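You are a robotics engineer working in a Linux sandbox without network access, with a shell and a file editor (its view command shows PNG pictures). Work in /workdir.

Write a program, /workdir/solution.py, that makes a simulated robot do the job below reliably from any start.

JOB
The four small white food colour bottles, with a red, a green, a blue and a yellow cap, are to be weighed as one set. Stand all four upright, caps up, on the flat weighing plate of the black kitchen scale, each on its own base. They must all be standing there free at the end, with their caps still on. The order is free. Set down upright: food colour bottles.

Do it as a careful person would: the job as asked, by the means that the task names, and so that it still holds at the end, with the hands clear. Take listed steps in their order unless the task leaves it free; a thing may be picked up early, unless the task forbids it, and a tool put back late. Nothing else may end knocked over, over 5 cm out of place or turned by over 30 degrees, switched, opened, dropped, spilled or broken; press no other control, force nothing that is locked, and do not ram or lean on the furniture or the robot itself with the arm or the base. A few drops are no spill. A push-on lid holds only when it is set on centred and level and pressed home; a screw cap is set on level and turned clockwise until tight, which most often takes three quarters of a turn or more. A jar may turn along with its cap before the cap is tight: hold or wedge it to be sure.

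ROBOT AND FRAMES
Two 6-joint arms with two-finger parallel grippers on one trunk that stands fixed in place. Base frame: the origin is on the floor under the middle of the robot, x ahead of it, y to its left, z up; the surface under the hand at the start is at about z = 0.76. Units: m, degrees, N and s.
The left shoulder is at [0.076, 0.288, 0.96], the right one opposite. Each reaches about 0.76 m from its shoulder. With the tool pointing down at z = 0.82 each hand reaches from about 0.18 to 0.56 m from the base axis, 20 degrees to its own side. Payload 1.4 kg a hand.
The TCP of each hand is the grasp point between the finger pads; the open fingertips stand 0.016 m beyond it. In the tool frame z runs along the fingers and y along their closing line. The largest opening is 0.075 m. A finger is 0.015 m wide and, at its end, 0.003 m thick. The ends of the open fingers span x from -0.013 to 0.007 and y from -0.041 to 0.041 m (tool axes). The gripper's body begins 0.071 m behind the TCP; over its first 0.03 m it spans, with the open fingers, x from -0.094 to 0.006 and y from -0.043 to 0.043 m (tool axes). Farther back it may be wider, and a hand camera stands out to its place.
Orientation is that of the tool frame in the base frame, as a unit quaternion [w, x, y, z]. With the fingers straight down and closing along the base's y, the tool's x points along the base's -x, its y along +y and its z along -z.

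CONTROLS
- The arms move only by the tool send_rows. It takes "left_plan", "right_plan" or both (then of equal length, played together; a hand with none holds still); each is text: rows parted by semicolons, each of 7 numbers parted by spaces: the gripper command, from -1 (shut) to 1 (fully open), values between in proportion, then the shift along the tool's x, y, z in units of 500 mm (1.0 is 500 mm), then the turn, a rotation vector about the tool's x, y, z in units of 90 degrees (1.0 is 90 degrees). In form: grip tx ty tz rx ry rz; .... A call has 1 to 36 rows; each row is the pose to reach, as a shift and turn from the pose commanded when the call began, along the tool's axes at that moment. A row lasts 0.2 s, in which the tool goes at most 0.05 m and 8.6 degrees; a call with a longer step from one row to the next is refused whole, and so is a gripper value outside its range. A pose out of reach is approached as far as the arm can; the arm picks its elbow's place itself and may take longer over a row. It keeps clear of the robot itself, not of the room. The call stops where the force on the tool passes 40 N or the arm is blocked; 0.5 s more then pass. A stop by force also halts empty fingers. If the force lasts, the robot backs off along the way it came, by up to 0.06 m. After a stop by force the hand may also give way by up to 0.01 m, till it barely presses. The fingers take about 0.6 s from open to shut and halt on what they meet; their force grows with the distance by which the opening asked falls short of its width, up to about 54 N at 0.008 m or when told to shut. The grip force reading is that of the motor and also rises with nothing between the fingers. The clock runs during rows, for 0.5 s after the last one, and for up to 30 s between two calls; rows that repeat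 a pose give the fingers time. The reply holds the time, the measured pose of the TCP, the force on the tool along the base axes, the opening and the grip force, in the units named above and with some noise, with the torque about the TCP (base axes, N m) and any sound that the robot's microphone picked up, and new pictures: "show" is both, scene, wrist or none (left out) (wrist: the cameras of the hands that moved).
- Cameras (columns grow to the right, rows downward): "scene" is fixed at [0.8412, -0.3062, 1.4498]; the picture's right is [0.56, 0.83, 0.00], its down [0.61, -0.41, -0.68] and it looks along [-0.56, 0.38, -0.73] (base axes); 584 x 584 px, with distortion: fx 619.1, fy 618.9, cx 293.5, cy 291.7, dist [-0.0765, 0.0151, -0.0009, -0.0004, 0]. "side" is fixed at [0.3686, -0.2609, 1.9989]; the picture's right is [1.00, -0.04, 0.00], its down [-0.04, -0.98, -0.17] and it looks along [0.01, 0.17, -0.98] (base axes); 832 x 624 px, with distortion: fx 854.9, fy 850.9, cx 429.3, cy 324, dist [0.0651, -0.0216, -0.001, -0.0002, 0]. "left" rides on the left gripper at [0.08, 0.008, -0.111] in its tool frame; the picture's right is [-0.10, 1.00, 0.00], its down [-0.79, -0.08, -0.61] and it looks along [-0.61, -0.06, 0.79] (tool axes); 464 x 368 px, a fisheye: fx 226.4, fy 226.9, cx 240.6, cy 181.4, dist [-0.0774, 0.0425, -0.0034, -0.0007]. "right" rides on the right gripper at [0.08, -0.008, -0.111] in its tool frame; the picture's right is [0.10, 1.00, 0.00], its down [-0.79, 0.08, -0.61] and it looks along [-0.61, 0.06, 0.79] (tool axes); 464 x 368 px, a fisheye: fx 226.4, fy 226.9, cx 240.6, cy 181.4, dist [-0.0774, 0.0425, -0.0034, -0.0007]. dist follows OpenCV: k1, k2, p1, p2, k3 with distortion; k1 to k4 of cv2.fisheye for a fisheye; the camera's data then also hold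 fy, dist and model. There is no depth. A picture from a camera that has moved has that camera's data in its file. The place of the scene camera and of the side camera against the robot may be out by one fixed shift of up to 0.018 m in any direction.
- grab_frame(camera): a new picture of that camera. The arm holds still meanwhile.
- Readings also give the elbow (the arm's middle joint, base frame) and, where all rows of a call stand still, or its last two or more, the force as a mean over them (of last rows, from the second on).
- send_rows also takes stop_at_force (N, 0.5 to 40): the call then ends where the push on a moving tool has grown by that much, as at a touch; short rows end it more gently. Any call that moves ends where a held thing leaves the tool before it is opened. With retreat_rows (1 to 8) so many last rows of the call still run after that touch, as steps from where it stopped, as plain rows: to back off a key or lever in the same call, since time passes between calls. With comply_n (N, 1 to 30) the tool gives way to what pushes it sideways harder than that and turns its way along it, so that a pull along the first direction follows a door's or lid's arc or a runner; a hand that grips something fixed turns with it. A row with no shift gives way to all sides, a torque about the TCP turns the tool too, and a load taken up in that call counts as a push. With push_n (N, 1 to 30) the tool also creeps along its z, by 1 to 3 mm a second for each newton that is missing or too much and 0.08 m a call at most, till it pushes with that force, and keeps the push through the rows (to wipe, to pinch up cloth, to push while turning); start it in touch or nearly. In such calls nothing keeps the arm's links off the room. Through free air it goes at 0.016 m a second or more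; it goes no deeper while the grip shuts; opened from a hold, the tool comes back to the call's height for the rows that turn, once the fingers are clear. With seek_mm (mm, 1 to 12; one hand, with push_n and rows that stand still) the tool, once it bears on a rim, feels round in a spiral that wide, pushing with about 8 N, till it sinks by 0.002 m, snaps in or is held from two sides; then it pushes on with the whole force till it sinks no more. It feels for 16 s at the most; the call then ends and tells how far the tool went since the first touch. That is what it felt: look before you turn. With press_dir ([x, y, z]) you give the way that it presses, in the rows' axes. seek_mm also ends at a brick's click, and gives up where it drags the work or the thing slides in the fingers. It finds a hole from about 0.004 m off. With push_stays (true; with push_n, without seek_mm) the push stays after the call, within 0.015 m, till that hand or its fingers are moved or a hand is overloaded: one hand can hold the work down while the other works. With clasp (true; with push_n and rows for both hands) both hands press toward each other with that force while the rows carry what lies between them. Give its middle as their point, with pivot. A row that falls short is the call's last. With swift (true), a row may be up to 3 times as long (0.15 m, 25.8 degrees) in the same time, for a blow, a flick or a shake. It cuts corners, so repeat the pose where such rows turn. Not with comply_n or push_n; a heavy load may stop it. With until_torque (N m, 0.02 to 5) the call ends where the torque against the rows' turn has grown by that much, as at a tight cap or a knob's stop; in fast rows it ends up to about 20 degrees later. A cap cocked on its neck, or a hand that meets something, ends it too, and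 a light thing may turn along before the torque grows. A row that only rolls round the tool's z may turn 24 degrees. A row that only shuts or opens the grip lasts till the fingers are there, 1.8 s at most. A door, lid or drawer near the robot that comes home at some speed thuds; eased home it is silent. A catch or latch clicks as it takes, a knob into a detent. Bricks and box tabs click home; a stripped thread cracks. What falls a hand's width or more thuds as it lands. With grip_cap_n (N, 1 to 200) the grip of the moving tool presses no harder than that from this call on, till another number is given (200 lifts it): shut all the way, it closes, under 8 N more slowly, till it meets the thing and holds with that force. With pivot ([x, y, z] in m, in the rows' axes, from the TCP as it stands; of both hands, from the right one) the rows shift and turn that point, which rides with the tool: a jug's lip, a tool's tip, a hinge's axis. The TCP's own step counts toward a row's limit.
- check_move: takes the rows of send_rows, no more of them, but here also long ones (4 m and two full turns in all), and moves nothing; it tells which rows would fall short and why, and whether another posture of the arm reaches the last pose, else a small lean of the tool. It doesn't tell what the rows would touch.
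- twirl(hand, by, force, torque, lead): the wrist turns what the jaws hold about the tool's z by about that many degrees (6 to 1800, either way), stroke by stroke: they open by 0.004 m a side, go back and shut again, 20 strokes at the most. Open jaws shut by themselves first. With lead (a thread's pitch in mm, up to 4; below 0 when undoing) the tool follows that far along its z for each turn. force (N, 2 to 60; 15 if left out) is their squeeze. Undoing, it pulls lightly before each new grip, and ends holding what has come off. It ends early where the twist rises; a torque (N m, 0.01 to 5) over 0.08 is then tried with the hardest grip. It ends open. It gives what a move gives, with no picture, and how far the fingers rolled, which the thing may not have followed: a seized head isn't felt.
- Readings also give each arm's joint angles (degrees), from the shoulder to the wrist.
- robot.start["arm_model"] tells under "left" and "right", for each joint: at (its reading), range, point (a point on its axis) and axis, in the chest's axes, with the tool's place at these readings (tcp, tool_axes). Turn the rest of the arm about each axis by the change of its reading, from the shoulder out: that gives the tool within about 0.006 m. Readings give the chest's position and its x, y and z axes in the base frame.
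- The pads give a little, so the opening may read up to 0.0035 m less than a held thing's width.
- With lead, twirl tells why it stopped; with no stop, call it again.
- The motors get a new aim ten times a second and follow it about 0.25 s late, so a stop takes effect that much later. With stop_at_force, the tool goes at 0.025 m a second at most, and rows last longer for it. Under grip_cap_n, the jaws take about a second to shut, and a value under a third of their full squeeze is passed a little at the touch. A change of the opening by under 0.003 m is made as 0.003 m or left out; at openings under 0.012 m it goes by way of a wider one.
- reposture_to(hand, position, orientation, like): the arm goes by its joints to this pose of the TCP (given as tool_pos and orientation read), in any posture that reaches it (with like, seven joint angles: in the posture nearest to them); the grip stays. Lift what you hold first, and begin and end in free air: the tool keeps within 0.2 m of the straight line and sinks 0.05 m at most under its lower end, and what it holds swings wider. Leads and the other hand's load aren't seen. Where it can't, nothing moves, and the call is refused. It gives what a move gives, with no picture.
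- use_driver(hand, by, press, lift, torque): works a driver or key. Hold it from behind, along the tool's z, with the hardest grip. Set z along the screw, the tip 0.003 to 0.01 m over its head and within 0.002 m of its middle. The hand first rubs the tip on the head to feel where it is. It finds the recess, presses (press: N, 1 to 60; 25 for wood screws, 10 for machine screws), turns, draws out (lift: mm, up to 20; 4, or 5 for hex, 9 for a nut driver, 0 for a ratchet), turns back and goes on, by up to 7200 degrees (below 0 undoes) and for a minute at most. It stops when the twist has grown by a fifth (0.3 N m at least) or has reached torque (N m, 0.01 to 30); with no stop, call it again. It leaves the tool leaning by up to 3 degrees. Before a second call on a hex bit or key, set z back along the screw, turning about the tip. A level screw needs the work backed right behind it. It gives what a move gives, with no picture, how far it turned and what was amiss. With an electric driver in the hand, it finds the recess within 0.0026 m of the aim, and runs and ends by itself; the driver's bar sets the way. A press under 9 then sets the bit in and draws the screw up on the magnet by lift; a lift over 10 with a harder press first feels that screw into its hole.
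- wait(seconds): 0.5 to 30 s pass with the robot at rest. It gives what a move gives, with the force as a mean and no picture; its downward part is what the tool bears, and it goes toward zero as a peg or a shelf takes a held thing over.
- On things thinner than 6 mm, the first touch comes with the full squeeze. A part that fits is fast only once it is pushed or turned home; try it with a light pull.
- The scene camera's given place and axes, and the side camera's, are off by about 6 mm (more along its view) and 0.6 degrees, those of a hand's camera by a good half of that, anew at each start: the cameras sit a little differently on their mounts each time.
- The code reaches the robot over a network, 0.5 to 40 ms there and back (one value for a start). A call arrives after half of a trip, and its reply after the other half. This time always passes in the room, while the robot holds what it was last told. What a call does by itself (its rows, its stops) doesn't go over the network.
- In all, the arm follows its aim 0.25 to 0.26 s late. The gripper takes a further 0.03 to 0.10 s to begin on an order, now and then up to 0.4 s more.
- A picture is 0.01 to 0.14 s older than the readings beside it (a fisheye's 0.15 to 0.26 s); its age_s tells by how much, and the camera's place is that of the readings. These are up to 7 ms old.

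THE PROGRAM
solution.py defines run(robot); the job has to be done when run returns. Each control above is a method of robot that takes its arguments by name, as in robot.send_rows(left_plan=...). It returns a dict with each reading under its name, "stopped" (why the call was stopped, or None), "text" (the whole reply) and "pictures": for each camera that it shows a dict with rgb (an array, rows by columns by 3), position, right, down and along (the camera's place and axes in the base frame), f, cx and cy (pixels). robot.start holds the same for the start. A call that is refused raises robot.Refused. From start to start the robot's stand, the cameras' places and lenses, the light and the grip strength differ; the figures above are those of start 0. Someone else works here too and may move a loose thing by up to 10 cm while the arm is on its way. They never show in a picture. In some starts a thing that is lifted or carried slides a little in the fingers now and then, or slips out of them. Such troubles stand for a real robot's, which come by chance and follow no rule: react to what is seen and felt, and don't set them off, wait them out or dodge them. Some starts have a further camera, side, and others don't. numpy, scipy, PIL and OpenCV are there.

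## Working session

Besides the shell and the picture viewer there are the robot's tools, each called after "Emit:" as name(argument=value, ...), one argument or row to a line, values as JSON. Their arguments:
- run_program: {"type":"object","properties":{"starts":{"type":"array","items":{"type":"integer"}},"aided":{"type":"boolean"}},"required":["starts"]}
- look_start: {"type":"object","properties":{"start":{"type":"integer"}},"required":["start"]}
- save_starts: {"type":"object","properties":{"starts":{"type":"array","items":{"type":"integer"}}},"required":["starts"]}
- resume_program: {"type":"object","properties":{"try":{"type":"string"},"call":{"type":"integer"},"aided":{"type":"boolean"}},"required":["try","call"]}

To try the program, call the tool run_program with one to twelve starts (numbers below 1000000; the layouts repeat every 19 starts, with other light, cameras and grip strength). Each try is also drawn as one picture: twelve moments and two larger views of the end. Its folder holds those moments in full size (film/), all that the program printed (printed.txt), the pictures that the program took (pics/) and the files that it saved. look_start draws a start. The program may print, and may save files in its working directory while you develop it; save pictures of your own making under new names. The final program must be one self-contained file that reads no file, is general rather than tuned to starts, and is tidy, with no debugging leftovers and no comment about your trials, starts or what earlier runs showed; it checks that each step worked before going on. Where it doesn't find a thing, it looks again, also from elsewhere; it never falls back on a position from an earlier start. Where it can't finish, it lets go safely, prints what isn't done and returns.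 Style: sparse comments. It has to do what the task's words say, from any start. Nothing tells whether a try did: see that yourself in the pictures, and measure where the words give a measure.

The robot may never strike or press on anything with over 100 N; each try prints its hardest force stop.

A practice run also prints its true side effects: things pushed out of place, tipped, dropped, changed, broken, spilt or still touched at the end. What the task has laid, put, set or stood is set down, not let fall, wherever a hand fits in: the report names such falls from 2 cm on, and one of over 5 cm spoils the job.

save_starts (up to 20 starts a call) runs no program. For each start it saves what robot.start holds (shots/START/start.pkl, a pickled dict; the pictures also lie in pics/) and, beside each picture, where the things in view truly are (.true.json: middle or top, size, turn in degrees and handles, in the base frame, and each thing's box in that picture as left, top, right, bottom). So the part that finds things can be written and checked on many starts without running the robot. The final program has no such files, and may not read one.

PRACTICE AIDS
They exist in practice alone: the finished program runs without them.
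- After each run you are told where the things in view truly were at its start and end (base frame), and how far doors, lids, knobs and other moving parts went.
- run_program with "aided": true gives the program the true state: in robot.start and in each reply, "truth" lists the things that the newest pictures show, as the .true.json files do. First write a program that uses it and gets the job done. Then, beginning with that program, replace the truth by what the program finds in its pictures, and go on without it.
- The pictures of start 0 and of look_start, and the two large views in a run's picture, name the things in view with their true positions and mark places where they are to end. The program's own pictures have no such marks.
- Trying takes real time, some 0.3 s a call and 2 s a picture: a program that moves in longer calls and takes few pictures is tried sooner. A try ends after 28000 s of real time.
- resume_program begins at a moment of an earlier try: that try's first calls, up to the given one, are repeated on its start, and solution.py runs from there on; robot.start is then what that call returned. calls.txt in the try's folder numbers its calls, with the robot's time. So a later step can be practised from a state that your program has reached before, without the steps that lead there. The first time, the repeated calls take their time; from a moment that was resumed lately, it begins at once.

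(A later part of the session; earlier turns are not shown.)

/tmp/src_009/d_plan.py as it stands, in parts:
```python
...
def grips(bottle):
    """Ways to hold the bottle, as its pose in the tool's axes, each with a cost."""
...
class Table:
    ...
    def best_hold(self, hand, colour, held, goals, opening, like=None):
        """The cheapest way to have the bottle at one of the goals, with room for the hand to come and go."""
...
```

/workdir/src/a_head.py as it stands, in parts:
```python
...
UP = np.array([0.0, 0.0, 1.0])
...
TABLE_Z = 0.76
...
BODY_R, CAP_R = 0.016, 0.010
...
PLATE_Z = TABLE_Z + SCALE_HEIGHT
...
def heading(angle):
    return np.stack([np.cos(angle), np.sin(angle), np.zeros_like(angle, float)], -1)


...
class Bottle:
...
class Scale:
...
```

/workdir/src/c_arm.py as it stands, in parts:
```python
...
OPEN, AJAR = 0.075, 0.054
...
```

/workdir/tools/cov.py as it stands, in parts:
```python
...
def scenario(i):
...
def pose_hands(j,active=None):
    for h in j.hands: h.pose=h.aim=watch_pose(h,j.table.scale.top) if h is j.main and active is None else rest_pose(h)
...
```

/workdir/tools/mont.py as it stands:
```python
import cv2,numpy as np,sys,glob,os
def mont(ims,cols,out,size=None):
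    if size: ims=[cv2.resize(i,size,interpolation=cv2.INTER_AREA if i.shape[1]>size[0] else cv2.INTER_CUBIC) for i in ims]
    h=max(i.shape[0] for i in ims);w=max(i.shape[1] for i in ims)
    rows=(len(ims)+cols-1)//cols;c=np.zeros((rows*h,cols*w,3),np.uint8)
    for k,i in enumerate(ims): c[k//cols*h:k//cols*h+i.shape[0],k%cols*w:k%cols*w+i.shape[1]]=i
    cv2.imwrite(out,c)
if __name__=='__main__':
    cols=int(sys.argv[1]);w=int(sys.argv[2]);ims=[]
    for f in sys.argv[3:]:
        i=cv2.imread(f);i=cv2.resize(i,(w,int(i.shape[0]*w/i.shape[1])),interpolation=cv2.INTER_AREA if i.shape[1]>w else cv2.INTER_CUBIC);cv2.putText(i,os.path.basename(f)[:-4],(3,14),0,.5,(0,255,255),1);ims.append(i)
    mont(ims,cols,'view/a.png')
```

Emit:
run_program(
  starts=[100,101,102,103,104,105,106,107],
)

```text
start 100: the program ran to its end; ended at 149 s after 137 calls; force stops 0; side effects: none; picture: runs/012_start100/film.png
truly, at the start (base frame, m): red food colour bottle middle [0.31, 0.04, 0.801], turned -90.0 degrees; kitchen scale pan top [0.418, -0.16, 0.778], turned -90.0 degrees; green food colour bottle middle [0.44, 0.08, 0.801], turned -90.0 degrees; blue food colour bottle middle [0.58, 0.04, 0.801], turned -90.0 degrees; yellow food colour bottle middle [0.58, -0.07, 0.801], turned -90.0 degrees; lid middle [0.31, 0.04, 0.838], turned -90.0 degrees; lid middle [0.44, 0.08, 0.838], turned -90.0 degrees; kitchen scale tare button middle [0.314, -0.215, 0.779], slid to -0.0 (shut 0.0, open 0.002); kitchen scale middle [0.4, -0.16, 0.769], turned -90.0 degrees; lid middle [0.58, 0.04, 0.838], turned -90.0 degrees; lid middle [0.58, -0.07, 0.838], turned -90.0 degrees; sponge middle [0.66, -0.22, 0.776]; dial middle [0.749, -0.055, 0.808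], turned to 0.0 degrees (shut 0.0, open 355.0); kitchen timer middle [0.749, -0.055, 0.777], turned -90.0 degrees
truly, at the end (base frame, m): red food colour bottle middle [0.381, -0.126, 0.819], turned -101.0 degrees; kitchen scale pan top [0.418, -0.16, 0.778], turned -90.0 degrees; green food colour bottle middle [0.384, -0.202, 0.819], turned -88.0 degrees; blue food colour bottle middle [0.462, -0.123, 0.819], turned -114.0 degrees; yellow food colour bottle middle [0.456, -0.196, 0.819], turned -83.0 degrees; lid middle [0.384, -0.202, 0.856], turned -88.0 degrees; kitchen scale tare button middle [0.314, -0.215, 0.779], slid to -0.0 (shut 0.0, open 0.002); lid middle [0.381, -0.126, 0.856], turned -101.0 degrees; lid middle [0.456, -0.196, 0.856], turned -83.0 degrees; kitchen scale middle [0.4, -0.16, 0.769], turned -90.0 degrees; lid middle [0.462, -0.123, 0.856], turned -114.0 degrees; clamshell lid middle [0.533, 0.675, 1.026], turned to 180.0 degrees (shut 0.0, open 180.0)
truly, parts that move: kitchen scale tare button slides from 0 (shut) to 2 (open) mm: -0 at the start, -0 to -0 on the way, -0 at the end; dial turns from 0 (shut) to 355 (open) degrees: 0 at the start, 0 to 0 on the way, 0 at the end; clamshell lid turns from 0 (shut) to 180 (open) degrees: 180 at the start, 180 to 180 on the way, 180 at the end; white mixer planetary hub turns from 0 (shut) to 360 (open) degrees: -0 at the start, -0 to -0 on the way, -0 at the end; white mixer whisk turns from 0 (shut) to 360 (open) degrees: 0 at the start, 0 to 0 on the way, 0 at the end
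Done: all four bottles stand on the weighing plate.

start 101: the program ran to its end; ended at 150 s after 143 calls; force stops 0; side effects: none; picture: runs/012_start101/film.png
truly, at the start (base frame, m): red food colour bottle middle [0.36, 0.04, 0.801], turned -90.0 degrees; kitchen scale pan top [0.468, -0.16, 0.778], turned -90.0 degrees; green food colour bottle middle [0.49, 0.08, 0.801], turned -90.0 degrees; blue food colour bottle middle [0.63, 0.04, 0.801], turned -90.0 degrees; yellow food colour bottle middle [0.63, -0.07, 0.801], turned -90.0 degrees; lid middle [0.36, 0.04, 0.838], turned -90.0 degrees; lid middle [0.49, 0.08, 0.838], turned -90.0 degrees; kitchen scale tare button middle [0.364, -0.215, 0.779], slid to -0.0 (shut 0.0, open 0.002); kitchen scale middle [0.45, -0.16, 0.769], turned -90.0 degrees; lid middle [0.63, 0.04, 0.838], turned -90.0 degrees; lid middle [0.63, -0.07, 0.838], turned -90.0 degrees
truly, at the end (base frame, m): red food colour bottle middle [0.435, -0.127, 0.819], turned -85.0 degrees; kitchen scale pan top [0.468, -0.16, 0.778], turned -90.0 degrees; green food colour bottle middle [0.512, -0.123, 0.819], turned -155.0 degrees; blue food colour bottle middle [0.44, -0.193, 0.819], turned -92.0 degrees; yellow food colour bottle middle [0.503, -0.194, 0.819], turned -85.0 degrees; lid middle [0.44, -0.193, 0.856], turned -92.0 degrees; kitchen scale tare button middle [0.364, -0.215, 0.779], slid to -0.0 (shut 0.0, open 0.002); lid middle [0.435, -0.127, 0.856], turned -85.0 degrees; lid middle [0.503, -0.194, 0.856], turned -85.0 degrees; kitchen scale middle [0.45, -0.16, 0.769], turned -90.0 degrees; lid middle [0.512, -0.123, 0.856], turned -155.0 degrees
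truly, parts that move: kitchen scale tare button slides from 0 (shut) to 2 (open) mm: -0 at the start, -0 to -0 on the way, -0 at the end; dial turns from 0 (shut) to 355 (open) degrees: 0 at the start, 0 to 0 on the way, 0 at the end; white mixer planetary hub turns from 0 (shut) to 360 (open) degrees: -0 at the start, -0 to -0 on the way, -0 at the end
Done: all four bottles stand on the weighing plate.

start 102: the program ran to its end; ended at 141 s after 140 calls; force stops 0; side effects: none; picture: runs/012_start102/film.png
truly, at the start (base frame, m): red food colour bottle middle [0.26, -0.01, 0.801], turned -90.0 degrees; kitchen scale pan top [0.368, -0.21, 0.778], turned -90.0 degrees; green food colour bottle middle [0.39, 0.03, 0.801], turned -90.0 degrees; blue food colour bottle middle [0.53, -0.01, 0.801], turned -90.0 degrees; yellow food colour bottle middle [0.53, -0.12, 0.801], turned -90.0 degrees; lid middle [0.26, -0.01, 0.838], turned -90.0 degrees; lid middle [0.39, 0.03, 0.838], turned -90.0 degrees; kitchen scale tare button middle [0.264, -0.265, 0.779], slid to -0.0 (shut 0.0, open 0.002); kitchen scale middle [0.35, -0.21, 0.769], turned -90.0 degrees; lid middle [0.53, -0.01, 0.838], turned -90.0 degrees; lid middle [0.53, -0.12, 0.838], turned -90.0 degrees; sponge middle [0.61, -0.27, 0.776]
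truly, at the end (base frame, m): red food colour bottle middle [0.33, -0.178, 0.819], turned -93.0 degrees; kitchen scale pan top [0.368, -0.21, 0.778], turned -90.0 degrees; green food colour bottle middle [0.331, -0.248, 0.819], turned -111.0 degrees; blue food colour bottle middle [0.408, -0.175, 0.819], turned -116.0 degrees; yellow food colour bottle middle [0.406, -0.247, 0.819], turned -83.0 degrees; lid middle [0.331, -0.248, 0.856], turned -111.0 degrees; lid middle [0.33, -0.178, 0.856], turned -93.0 degrees; lid middle [0.406, -0.247, 0.856], turned -83.0 degrees; kitchen scale tare button middle [0.264, -0.265, 0.779], slid to -0.0 (shut 0.0, open 0.002); lid middle [0.408, -0.175, 0.856], turned -116.0 degrees; kitchen scale middle [0.35, -0.21, 0.769], turned -90.0 degrees; paper gift bag middle [0.49, 0.631, 0.894]; piping template sheet middle [0.507, 0.634, 0.897], its own corners [[0.472, 0.717, 0.76], [0.539, 0.55, 0.76], [0.531, 0.547, 1.036], [0.464, 0.714, 1.036]], 15% lying open; sponge middle [0.61, -0.27, 0.776]
truly, parts that move: kitchen scale tare button slides from 0 (shut) to 2 (open) mm: -0 at the start, -0 to -0 on the way, -0 at the end; clamshell lid turns from 0 (shut) to 180 (open) degrees: 180 at the start, 180 to 180 on the way, 180 at the end; dial turns from 0 (shut) to 355 (open) degrees: 0 at the start, 0 to 0 on the way, 0 at the end; white mixer whisk turns from 0 (shut) to 360 (open) degrees: 0 at the start, 0 to 0 on the way, 0 at the end; white mixer planetary hub turns from 0 (shut) to 360 (open) degrees: -0 at the start, -0 to -0 on the way, -0 at the end
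Done: all four bottles stand on the weighing plate.

start 103: the program ran to its end; ended at 148 s after 143 calls; force stops 0; side effects: none; picture: runs/012_start103/film.png
truly, at the start (base frame, m): red food colour bottle middle [0.31, 0.04, 0.801], turned -90.0 degrees; kitchen scale pan top [0.418, -0.16, 0.778], turned -90.0 degrees; green food colour bottle middle [0.44, 0.08, 0.801], turned -90.0 degrees; blue food colour bottle middle [0.58, 0.04, 0.801], turned -90.0 degrees; yellow food colour bottle middle [0.58, -0.07, 0.801], turned -90.0 degrees; lid middle [0.31, 0.04, 0.838], turned -90.0 degrees; lid middle [0.44, 0.08, 0.838], turned -90.0 degrees; kitchen scale tare button middle [0.314, -0.215, 0.779], slid to -0.0 (shut 0.0, open 0.002); lid middle [0.58, 0.04, 0.838], turned -90.0 degrees; kitchen scale middle [0.4, -0.16, 0.769], turned -90.0 degrees; lid middle [0.58, -0.07, 0.838], turned -90.0 degrees
truly, at the end (base frame, m): red food colour bottle middle [0.384, -0.127, 0.819], turned -101.0 degrees; kitchen scale pan top [0.418, -0.16, 0.778], turned -90.0 degrees; green food colour bottle middle [0.385, -0.194, 0.819], turned -85.0 degrees; blue food colour bottle middle [0.462, -0.124, 0.819], turned -133.0 degrees; yellow food colour bottle middle [0.454, -0.196, 0.819], turned -83.0 degrees; lid middle [0.385, -0.194, 0.856], turned -85.0 degrees; kitchen scale tare button middle [0.314, -0.215, 0.779], slid to -0.0 (shut 0.0, open 0.002); lid middle [0.384, -0.127, 0.856], turned -101.0 degrees; lid middle [0.454, -0.196, 0.856], turned -83.0 degrees; kitchen scale middle [0.4, -0.16, 0.769], turned -90.0 degrees; lid middle [0.462, -0.124, 0.856], turned -133.0 degrees; clamshell lid middle [0.534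, 0.675, 1.026], turned to 180.0 degrees (shut 0.0, open 180.0)
truly, parts that move: kitchen scale tare button slides from 0 (shut) to 2 (open) mm: -0 at the start, -0 to -0 on the way, -0 at the end; clamshell lid turns from 0 (shut) to 180 (open) degrees: 180 at the start, 180 to 180 on the way, 180 at the end; dial turns from 0 (shut) to 355 (open) degrees: 0 at the start, 0 to 0 on the way, 0 at the end; white mixer planetary hub turns from 0 (shut) to 360 (open) degrees: -0 at the start, -0 to -0 on the way, -0 at the end
Done: all four bottles stand on the weighing plate.

start 104: the program ran to its end; ended at 152 s after 145 calls; force stops 0; side effects: none; picture: runs/012_start104/film.png
truly, at the start (base frame, m): red food colour bottle middle [0.36, 0.04, 0.801], turned -90.0 degrees; kitchen scale pan top [0.468, -0.16, 0.778], turned -90.0 degrees; green food colour bottle middle [0.49, 0.08, 0.801], turned -90.0 degrees; blue food colour bottle middle [0.63, 0.04, 0.801], turned -90.0 degrees; yellow food colour bottle middle [0.63, -0.07, 0.801], turned -90.0 degrees; lid middle [0.36, 0.04, 0.838], turned -90.0 degrees; lid middle [0.49, 0.08, 0.838], turned -90.0 degrees; kitchen scale tare button middle [0.364, -0.215, 0.779], slid to -0.0 (shut 0.0, open 0.002); kitchen scale middle [0.45, -0.16, 0.769], turned -90.0 degrees; lid middle [0.63, 0.04, 0.838], turned -90.0 degrees; lid middle [0.63, -0.07, 0.838], turned -90.0 degrees
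truly, at the end (base frame, m): red food colour bottle middle [0.441, -0.124, 0.819], turned -143.0 degrees; kitchen scale pan top [0.468, -0.16, 0.778], turned -90.0 degrees; green food colour bottle middle [0.438, -0.192, 0.819], turned -99.0 degrees; blue food colour bottle middle [0.505, -0.125, 0.819], turned -113.0 degrees; yellow food colour bottle middle [0.506, -0.198, 0.819], turned -84.0 degrees; lid middle [0.438, -0.192, 0.856], turned -99.0 degrees; kitchen scale tare button middle [0.364, -0.215, 0.779], slid to -0.0 (shut 0.0, open 0.002); lid middle [0.441, -0.124, 0.856], turned -143.0 degrees; lid middle [0.506, -0.198, 0.856], turned -84.0 degrees; kitchen scale middle [0.45, -0.16, 0.769], turned -90.0 degrees; lid middle [0.505, -0.125, 0.856], turned -113.0 degrees
truly, parts that move: kitchen scale tare button slides from 0 (shut) to 2 (open) mm: -0 at the start, -0 to -0 on the way, -0 at the end; dial turns from 0 (shut) to 355 (open) degrees: 0 at the start, 0 to 0 on the way, 0 at the end; white mixer planetary hub turns from 0 (shut) to 360 (open) degrees: -0 at the start, -0 to -0 on the way, -0 at the end; white mixer whisk turns from 0 (shut) to 360 (open) degrees: 0 at the start, 0 to 0 on the way, 0 at the end
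Done: all four bottles stand on the weighing plate.

start 105: the program ran to its end; ended at 145 s after 139 calls; force stops 0; side effects: none; picture: runs/012_start105/film.png
truly, at the start (base frame, m): red food colour bottle middle [0.26, -0.01, 0.801], turned -90.0 degrees; kitchen scale pan top [0.368, -0.21, 0.778], turned -90.0 degrees; green food colour bottle middle [0.39, 0.03, 0.801], turned -90.0 degrees; blue food colour bottle middle [0.53, -0.01, 0.801], turned -90.0 degrees; yellow food colour bottle middle [0.53, -0.12, 0.801], turned -90.0 degrees; lid middle [0.26, -0.01, 0.838], turned -90.0 degrees; lid middle [0.39, 0.03, 0.838], turned -90.0 degrees; kitchen scale middle [0.35, -0.21, 0.769], turned -90.0 degrees; kitchen scale tare button middle [0.264, -0.265, 0.779], slid to -0.0 (shut 0.0, open 0.002); lid middle [0.53, -0.12, 0.838], turned -90.0 degrees; sponge middle [0.61, -0.27, 0.776]; lid middle [0.53, -0.01, 0.838], turned -90.0 degrees; dial middle [0.699, -0.105, 0.808], turned to 0.0 degrees (shut 0.0, open 355.0); kitchen timer middle [0.699, -0.105, 0.777], turned -90.0 degrees; measuring jug middle [0.8, -0.25, 0.832], turned -60.0 degrees
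truly, at the end (base frame, m): red food colour bottle middle [0.337, -0.176, 0.819], turned -109.0 degrees; kitchen scale pan top [0.368, -0.21, 0.778], turned -90.0 degrees; green food colour bottle middle [0.338, -0.248, 0.819], turned -110.0 degrees; blue food colour bottle middle [0.409, -0.244, 0.819], turned -97.0 degrees; yellow food colour bottle middle [0.404, -0.178, 0.819], turned -77.0 degrees; lid middle [0.338, -0.248, 0.856], turned -110.0 degrees; lid middle [0.337, -0.176, 0.856], turned -109.0 degrees; kitchen scale tare button middle [0.264, -0.265, 0.779], slid to -0.0 (shut 0.0, open 0.002); lid middle [0.409, -0.244, 0.856], turned -97.0 degrees; lid middle [0.404, -0.178, 0.856], turned -77.0 degrees; kitchen scale middle [0.35, -0.21, 0.769], turned -90.0 degrees; clamshell lid middle [0.484, 0.625, 1.026], turned to 180.0 degrees (shut 0.0, open 180.0); paper gift bag middle [0.49, 0.631, 0.894]; piping template sheet middle [0.507, 0.634, 0.897], its own corners [[0.472, 0.717, 0.76], [0.539, 0.55, 0.76], [0.531, 0.547, 1.036], [0.464, 0.714, 1.036]], 15% lying open; sponge middle [0.61, -0.27, 0.776]
truly, parts that move: kitchen scale tare button slides from 0 (shut) to 2 (open) mm: -0 at the start, -0 to -0 on the way, -0 at the end; dial turns from 0 (shut) to 355 (open) degrees: 0 at the start, 0 to 0 on the way, 0 at the end; clamshell lid turns from 0 (shut) to 180 (open) degrees: 180 at the start, 180 to 180 on the way, 180 at the end; white mixer planetary hub turns from 0 (shut) to 360 (open) degrees: -0 at the start, -0 to -0 on the way, -0 at the end; white mixer whisk turns from 0 (shut) to 360 (open) degrees: 0 at the start, 0 to 0 on the way, 0 at the end
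Done: all four bottles stand on the weighing plate.

start 106: the program ran to its end; ended at 189 s after 169 calls; force stops 0; side effects: none; picture: runs/012_start106/film.png
truly, at the start (base frame, m): red food colour bottle middle [0.31, 0.04, 0.801], turned -90.0 degrees; kitchen scale pan top [0.418, -0.16, 0.778], turned -90.0 degrees; green food colour bottle middle [0.44, 0.08, 0.801], turned -90.0 degrees; blue food colour bottle middle [0.58, 0.04, 0.801], turned -90.0 degrees; yellow food colour bottle middle [0.58, -0.07, 0.801], turned -90.0 degrees; kitchen scale tare button middle [0.314, -0.215, 0.779], slid to -0.0 (shut 0.0, open 0.002); kitchen scale middle [0.4, -0.16, 0.769], turned -90.0 degrees; lid middle [0.31, 0.04, 0.838], turned -90.0 degrees; lid middle [0.44, 0.08, 0.838], turned -90.0 degrees; lid middle [0.58, -0.07, 0.838], turned -90.0 degrees; lid middle [0.58, 0.04, 0.838], turned -90.0 degrees; sponge middle [0.66, -0.22, 0.776]; dial middle [0.749, -0.055, 0.808], turned to 0.0 degrees (shut 0.0, open 355.0)
truly, at the end (base frame, m): red food colour bottle middle [0.388, -0.121, 0.819], turned -145.0 degrees; kitchen scale pan top [0.418, -0.16, 0.778], turned -90.0 degrees; green food colour bottle middle [0.389, -0.193, 0.819], turned -102.0 degrees; blue food colour bottle middle [0.457, -0.125, 0.819], turned -140.0 degrees; yellow food colour bottle middle [0.453, -0.195, 0.819], turned -79.0 degrees; lid middle [0.389, -0.193, 0.856], turned -102.0 degrees; kitchen scale tare button middle [0.314, -0.215, 0.779], slid to -0.0 (shut 0.0, open 0.002); lid middle [0.453, -0.195, 0.856], turned -79.0 degrees; lid middle [0.388, -0.121, 0.856], turned -145.0 degrees; kitchen scale middle [0.4, -0.16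, 0.769], turned -90.0 degrees; lid middle [0.457, -0.125, 0.856], turned -140.0 degrees; clamshell lid middle [0.533, 0.675, 1.026], turned to 180.0 degrees (shut 0.0, open 180.0)
truly, parts that move: kitchen scale tare button slides from 0 (shut) to 2 (open) mm: -0 at the start, -0 to -0 on the way, -0 at the end; dial turns from 0 (shut) to 355 (open) degrees: 0 at the start, 0 to 0 on the way, 0 at the end; clamshell lid turns from 0 (shut) to 180 (open) degrees: 180 at the start, 180 to 180 on the way, 180 at the end; white mixer planetary hub turns from 0 (shut) to 360 (open) degrees: -0 at the start, -0 to -0 on the way, -0 at the end
Done: all four bottles stand on the weighing plate.

start 107: the program ran to its end; ended at 208 s after 190 calls; force stops 0; side effects: none; picture: runs/012_start107/film.png
truly, at the start (base frame, m): red food colour bottle middle [0.26, -0.01, 0.801], turned -90.0 degrees; kitchen scale pan top [0.368, -0.21, 0.778], turned -90.0 degrees; green food colour bottle middle [0.39, 0.03, 0.801], turned -90.0 degrees; blue food colour bottle middle [0.53, -0.01, 0.801], turned -90.0 degrees; yellow food colour bottle middle [0.53, -0.12, 0.801], turned -90.0 degrees; lid middle [0.26, -0.01, 0.838], turned -90.0 degrees; lid middle [0.39, 0.03, 0.838], turned -90.0 degrees; kitchen scale middle [0.35, -0.21, 0.769], turned -90.0 degrees; kitchen scale tare button middle [0.264, -0.265, 0.779], slid to -0.0 (shut 0.0, open 0.002); lid middle [0.53, -0.12, 0.838], turned -90.0 degrees; lid middle [0.53, -0.01, 0.838], turned -90.0 degrees; sponge middle [0.61, -0.27, 0.776]; dial middle [0.699, -0.105, 0.808], turned to 0.0 degrees (shut 0.0, open 355.0); kitchen timer middle [0.699, -0.105, 0.777], turned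 -90.0 degrees
truly, at the end (base frame, m): red food colour bottle middle [0.335, -0.176, 0.819], turned -88.0 degrees; kitchen scale pan top [0.368, -0.21, 0.778], turned -90.0 degrees; green food colour bottle middle [0.333, -0.245, 0.819], turned -110.0 degrees; blue food colour bottle middle [0.405, -0.245, 0.819], turned -108.0 degrees; yellow food colour bottle middle [0.408, -0.177, 0.819], turned -75.0 degrees; lid middle [0.333, -0.245, 0.856], turned -110.0 degrees; lid middle [0.335, -0.176, 0.856], turned -88.0 degrees; lid middle [0.405, -0.245, 0.856], turned -108.0 degrees; kitchen scale tare button middle [0.264, -0.265, 0.779], slid to -0.0 (shut 0.0, open 0.002); lid middle [0.408, -0.177, 0.856], turned -75.0 degrees; kitchen scale middle [0.35, -0.21, 0.769], turned -90.0 degrees; clamshell lid middle [0.484, 0.625, 1.026], turned to 180.0 degrees (shut 0.0, open 180.0); paper gift bag middle [0.49, 0.631, 0.894]; piping template sheet middle [0.507, 0.634, 0.897], its own corners [[0.472, 0.717, 0.76], [0.539, 0.55, 0.76], [0.531, 0.547, 1.036], [0.464, 0.714, 1.036]], 15% lying open; sponge middle [0.61, -0.27, 0.776]
truly, parts that move: kitchen scale tare button slides from 0 (shut) to 2 (open) mm: -0 at the start, -0 to -0 on the way, -0 at the end; dial turns from 0 (shut) to 355 (open) degrees: 0 at the start, 0 to 0 on the way, 0 at the end; clamshell lid turns from 0 (shut) to 180 (open) degrees: 180 at the start, 180 to 180 on the way, 180 at the end; white mixer planetary hub turns from 0 (shut) to 360 (open) degrees: -0 at the start, -0 to -0 on the way, -0 at the end
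Done: all four bottles stand on the weighing plate.
```

View /workdir/runs/012_start107/film.png

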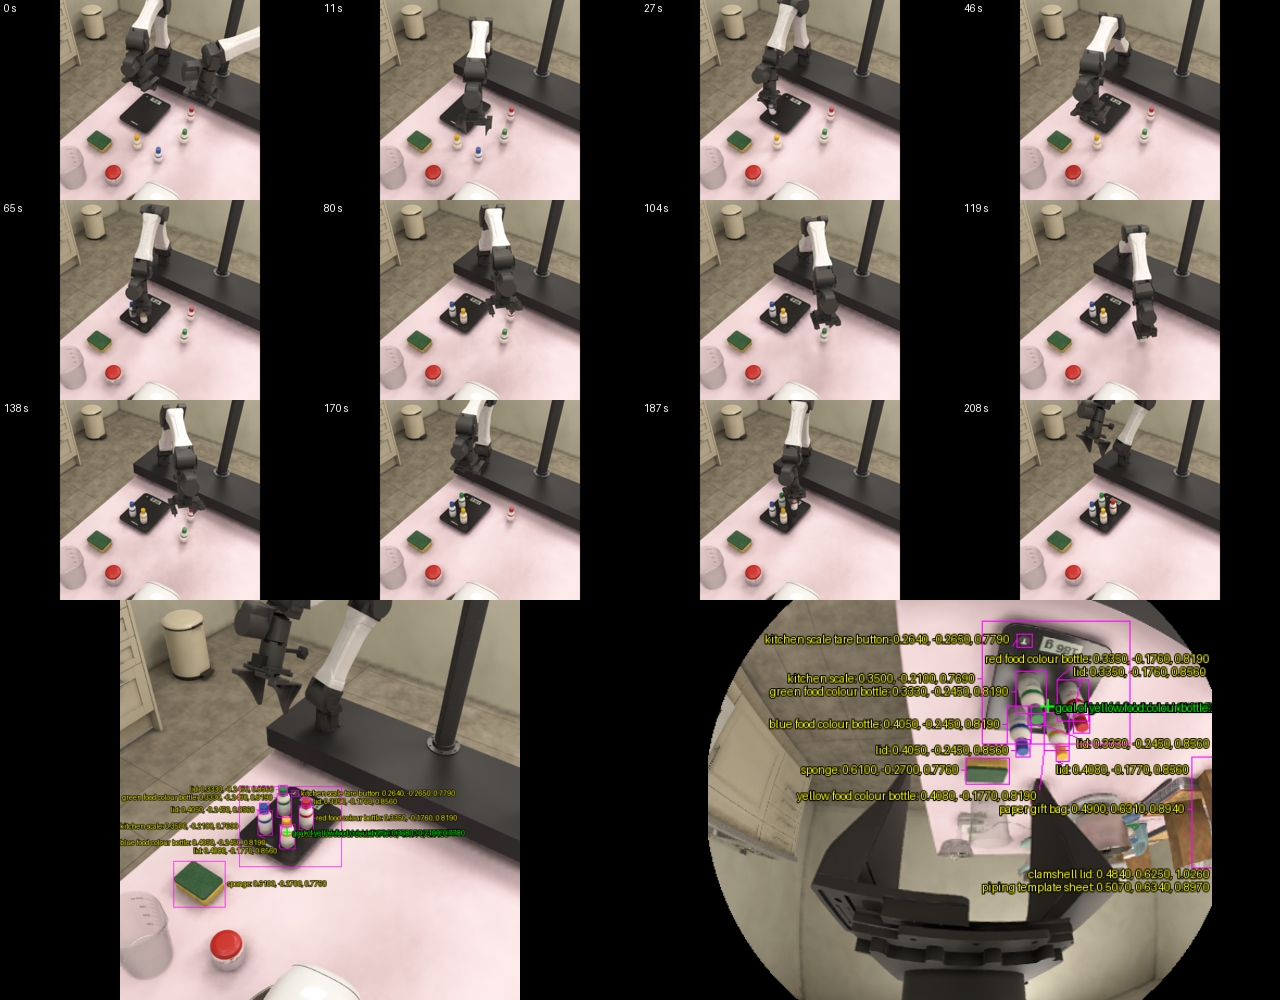

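```bash
cd /workdir && cat tools/lib.py | head -40; cat > tools/lm.py <<'EOF'
from cov import *
j,c,rng=scenario(0);t=j.table
print(np.degrees(j.main.linkage.limits).round(), j.main.linkage.tool, j.main.linkage.neck, j.main.linkage.upper, j.main.linkage.fore)
t.scale=Scale(np.array([2.,2,PLATE_Z]),0.);t.to_clutter=np.ones_like(t.to_clutter);pose_hands(j,j.main);h=j.main;base=h.linkage.base
out=heading(np.array(0.7))
# stand cost per grip and radius
b0=Bottle(np.zeros(3),heading(np.array(0.)))
G=[(c,held) for c,held in grips(b0)]
deg=lambda held:np.degrees(np.arctan2(-held.axis[0],-held.axis[2]))
t.bottles={}
rs=np.arange(.22,.62,.04)
print('stand   ',rs.round(2))
for c,held in G:
    row=[]
    for r in rs:
        g=Bottle(np.r_[base[:2],TABLE_Z]+r*out,UP);H=t.best_hold(h,'red',held,[(0,g)],AJAR)
        row.append(f'{H.cost:5.1f}' if H.cost<100 else '    -')
    print(f'{deg(held):4.0f} {-held.foot@held.axis*1000:3.0f}',' '.join(row))
print('pick: rows radius, cols yaw rel')
yaws=np.arange(0,181,15)
for name,sel in (('any',lambda d:True),('standable',lambda d:abs(d)<70)):
  print(name,yaws)
  for r in np.arange(.22,.70,.04):
    row=[]
    for y in yaws:
        ax=heading(0.7+np.radians(y));b=Bottle(np.r_[base[:2],TABLE_Z+BODY_R]+r*out-.043*ax,ax)
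        best=min(((t.best_hold(h,'red',held,[(0,b)],OPEN).cost,deg(held)) for c,held in G if sel(deg(held))))
        row.append(f'{best[0]:4.1f}@{best[1]:<4.0f}' if best[0]<100 else '    -    ')
    print(f'{r:.2f}',' '.join(row))
EOF
cd tools && python3 lm.py
```

```text
import sys,time,types,pickle,glob;sys.path.insert(0,'tools')
exec(''.join(open(f'src/{f}.py').read() for f in('a_head','b_vision','c_arm','d_plan','e_job')))
from mont import mont
np.set_printoptions(precision=1,suppress=True,linewidth=200)
def mm(v): return np.round(np.asarray(v)*1000).astype(int)
class Replay:
    """steps through a log; grab_frame gives the picture of the current entry"""
    def __init__(s,run):
        s.dir=sorted(glob.glob(f'runs/{run}*'))[0];log=pickle.load(open(s.dir+'/log.pkl','rb'))
        s.log=log if len(log[0])==4 else [(i,t,{},r) for i,(t,r) in enumerate(log)]
        s.files=dict(zip([i for i,e in enumerate(s.log) if e[1]=='grab_frame'],sorted((f for f in glob.glob(s.dir+'/pics/*.png') if '/000_' not in f),key=lambda f:int(f.split('/')[-1].split('_')[0]))))
        s.start=s.log[0][3];s.job=Job(s);s.truth={}
    def __iter__(s):
        for s.i,(s.n,s.name,s.kw,s.r) in enumerate(s.log):
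            if 'right_tool_pos' in s.r:
                for h in s.job.hands: h.read(s.r);h.aim=h.pose
            s.truth.update({t['name']:t for t in s.r.get('truth',[]) if 'centre' in t})
            s.cam=next(iter(s.r.get('pictures',{})),None) if 'right_tool_pos' not in s.r else None
            yield s
    def grab_frame(s,camera):
        p=dict(s.r['pictures'][camera])
        if 'rgb' not in p: p['rgb']=cv2.imread(s.files[s.i])[...,::-1]
        return {'pictures':{camera:p}}
    def true(s,name): return np.array(s.truth[name if ' ' in name else name+' food colour bottle']['centre'])
def draw(v,pts,col=(0,255,255),im=None):
    if im is None: im=v.rgb[...,::-1].astype(np.uint8).copy();im[v.hidden>0,1]+=40
    for u in v.project(pts): cv2.circle(im,(int(u[0]),int(u[1])),1,col,-1)
    return imTraceback (most recent call last):
  File "/workdir/tools/lm.py", line 1, in <module>
    from cov import *
  File "/workdir/tools/cov.py", line 3, in <module>
    from lib import *
  File "/workdir/tools/lib.py", line 2, in <module>
    exec(''.join(open(f'src/{f}.py').read() for f in('a_head','b_vision','c_arm','d_plan','e_job')))
         ~~~~~~~^^^^^^^^^^^^^^^^^^^^^^^^^^^^^^^^^^^^^^^^^^^^^^^^^^^^^^^^^^^^^^^^^^^^^^^^^^^^^^^^^^^
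  File "/workdir/tools/lib.py", line 2, in <genexpr>
    exec(''.join(open(f'src/{f}.py').read() for f in('a_head','b_vision','c_arm','d_plan','e_job')))
                 ~~~~^^^^^^^^^^^^^^^
FileNotFoundError: [Errno 2] No such file or directory: 'src/a_head.py'
```

```bash
cd /workdir && python3 tools/lm.py
```

```text
[[ -88.  118.]
 [   2.  175.]
 [ -88.   88.]
 [   2.  178.]
 [-118.  118.]] [0.  0.  0.2] 0.0739592550978567 0.26397175985320853 0.25228785147129057
stand    [0.2 0.3 0.3 0.3 0.4 0.4 0.5 0.5 0.5 0.6]
 -90  34     -     -     -     -     -     -     -     -     -     -
 -90  42     -     -     -     -     -     -     -     -     -     -
 -66  34     -     -     -     -     -     -     -     -     -     -
 -66  42     -     -     -     -     -     -     -     -     -     -
 -55  34     -     -     -     -     -     -     -     -     -     -
 -55  42   2.3   2.3   2.5   2.5   2.5   2.5   2.5   2.7   3.0   3.3
 -45  34   0.7   0.7   0.7   0.9   0.9   0.9   0.9   0.9   1.2   1.4
 -45  42   0.6   0.7   0.7   0.8   0.8   0.8   0.8   1.1   1.2   1.3
 -35  34   0.4   0.5   0.6   0.6   0.6   0.8   0.8   0.8   1.2   1.3
 -35  42   0.5   0.6   0.6   0.6   0.7   0.8   0.8   0.9   1.2   1.5
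  50  34   0.4   0.2   0.1   0.0   0.0   0.0   0.0   0.0   0.0   0.0
  50  42   0.3   0.2   0.1   0.0   0.0   0.0   0.0   0.0   0.0   0.0
  55  34   0.5   0.2   0.1   0.1   0.0   0.0   0.0   0.0   0.0   0.0
  55  42   0.4   0.2   0.1   0.0   0.0   0.0   0.0   0.0   0.0   0.0
  60  34     -     -     -     -     -     -     -     -     -     -
  60  42   2.1   0.5   0.5   0.4   0.3   0.3   0.3   0.3   0.3   0.3
  66  34     -     -     -     -     -     -     -     -     -     -
  66  42     -     -     -     -     -     -     -     -     -     -
  90  34     -     -     -     -     -     -     -     -     -     -
  90  42     -     -     -     -     -     -     -     -     -     -
 115  34     -     -     -     -     -     -     -     -     -     -
 115  42     -     -     -     -     -     -     -     -     -     -
 130  34     -     -     -     -     -     -     -     -     -     -
 130  42     -     -     -     -     -     -     -     -     -     -
 142  34     -     -     -     -     -     -     -     -     -     -
 142  42     -     -     -     -     -     -     -     -     -     -
pick: rows radius, cols yaw rel
any [  0  15  30  45  60  75  90 105 120 135 150 165 180]
0.22  0.3@66    0.3@66    0.4@66    0.6@60    0.4@130   0.3@130   0.3@115   0.5@-90   0.5@-90   0.5@-90   0.5@-90   0.5@-90   0.5@-90 
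0.26  0.5@90    0.5@90    0.3@130   0.2@130   0.2@130   0.2@130   0.3@115   0.5@-90   0.5@-90   0.5@-90   0.5@-90   0.5@-90   0.5@-90 
0.30  0.5@90    0.3@130   0.2@130   0.2@130   0.2@130   0.2@130   0.3@115   0.4@-66   0.5@-90   0.5@-90   0.5@-90   0.5@-90   0.3@-66 
0.34  0.2@130   0.2@130   0.2@130   0.2@130   0.2@130   0.2@130   0.3@-55   0.2@-45   0.3@-66   0.3@-66   0.3@-66   0.3@-66   0.2@-45 
0.38  0.2@130   0.2@130   0.2@130   0.2@130   0.2@130   0.2@130   0.3@-55   0.2@-45   0.2@-45   0.2@-45   0.2@-45   0.2@-45   0.2@-45 
0.42  0.2@130   0.2@130   0.2@130   0.2@130   0.2@130   0.2@130   0.3@-55   0.2@-45   0.2@-45   0.2@-45   0.2@-45   0.2@-45   0.2@-45 
0.46  0.2@130   0.2@130   0.2@130   0.2@130   0.2@130   0.2@130   0.3@-66   0.2@-45   0.2@-45   0.2@-45   0.2@-45   0.2@-45   0.2@-45 
0.50  0.2@130   0.2@130   0.2@130   0.2@130   0.2@130   0.2@130      -      0.2@-45   0.2@-45   0.2@-45   0.2@-45   0.2@-45   0.2@-45 
0.54  0.2@130   0.2@130   0.2@130   0.2@130   0.2@130      -         -         -      0.2@-45   0.2@-45   0.2@-45   0.2@-45   0.2@-45 
0.58  0.2@130   0.2@130   0.2@130   0.2@130   0.3@142      -         -         -      0.6@55    0.2@-45   0.2@-45   0.2@-45   0.2@-45 
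0.62  0.2@130   0.2@130   0.2@130   0.3@142      -         -         -         -         -      1.0@-45   0.2@-45   0.2@-45   0.2@-45 
0.66  0.3@142   0.3@142   0.3@142      -         -         -         -         -         -         -         -      1.6@-45   0.5@-45 
standable [  0  15  30  45  60  75  90 105 120 135 150 165 180]
0.22  0.3@66    0.3@66    0.4@66    0.6@60    2.0@66       -      2.3@-66   2.3@-66   2.3@-66   2.3@-66   2.3@-66   2.3@-66   2.3@-66 
0.26  1.1@66    0.9@66    0.4@66    0.3@66    0.3@60    0.9@66    0.9@-66   2.1@-66   2.3@-66   2.3@-66   2.3@-66   2.3@-66   1.8@-66 
0.30     -         -         -      0.6@66    0.3@66    0.3@55    0.3@-66   0.4@-66   0.7@66    1.2@-66   1.2@-66   0.8@-66   0.3@-66 
0.34     -         -         -         -      0.5@66    0.3@60    0.3@-55   0.2@-45   0.3@-66   0.3@-66   0.3@-66   0.3@-66   0.2@-45 
0.38     -         -         -         -         -      0.3@66    0.3@-55   0.2@-45   0.2@-45   0.2@-45   0.2@-45   0.2@-45   0.2@-45 
0.42     -         -         -         -         -      0.5@-66   0.3@-55   0.2@-45   0.2@-45   0.2@-45   0.2@-45   0.2@-45   0.2@-45 
0.46     -         -         -         -         -         -      0.3@-66   0.2@-45   0.2@-45   0.2@-45   0.2@-45   0.2@-45   0.2@-45 
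0.50     -         -         -         -         -         -         -      0.2@-45   0.2@-45   0.2@-45   0.2@-45   0.2@-45   0.2@-45 
0.54     -         -         -         -         -         -         -         -      0.2@-45   0.2@-45   0.2@-45   0.2@-45   0.2@-45 
0.58     -         -         -         -         -         -         -         -      0.6@55    0.2@-45   0.2@-45   0.2@-45   0.2@-45 
0.62     -         -         -         -         -         -         -         -         -      1.0@-45   0.2@-45   0.2@-45   0.2@-45 
0.66     -         -         -         -         -         -         -         -         -         -         -      1.6@-45   0.5@-45 
```

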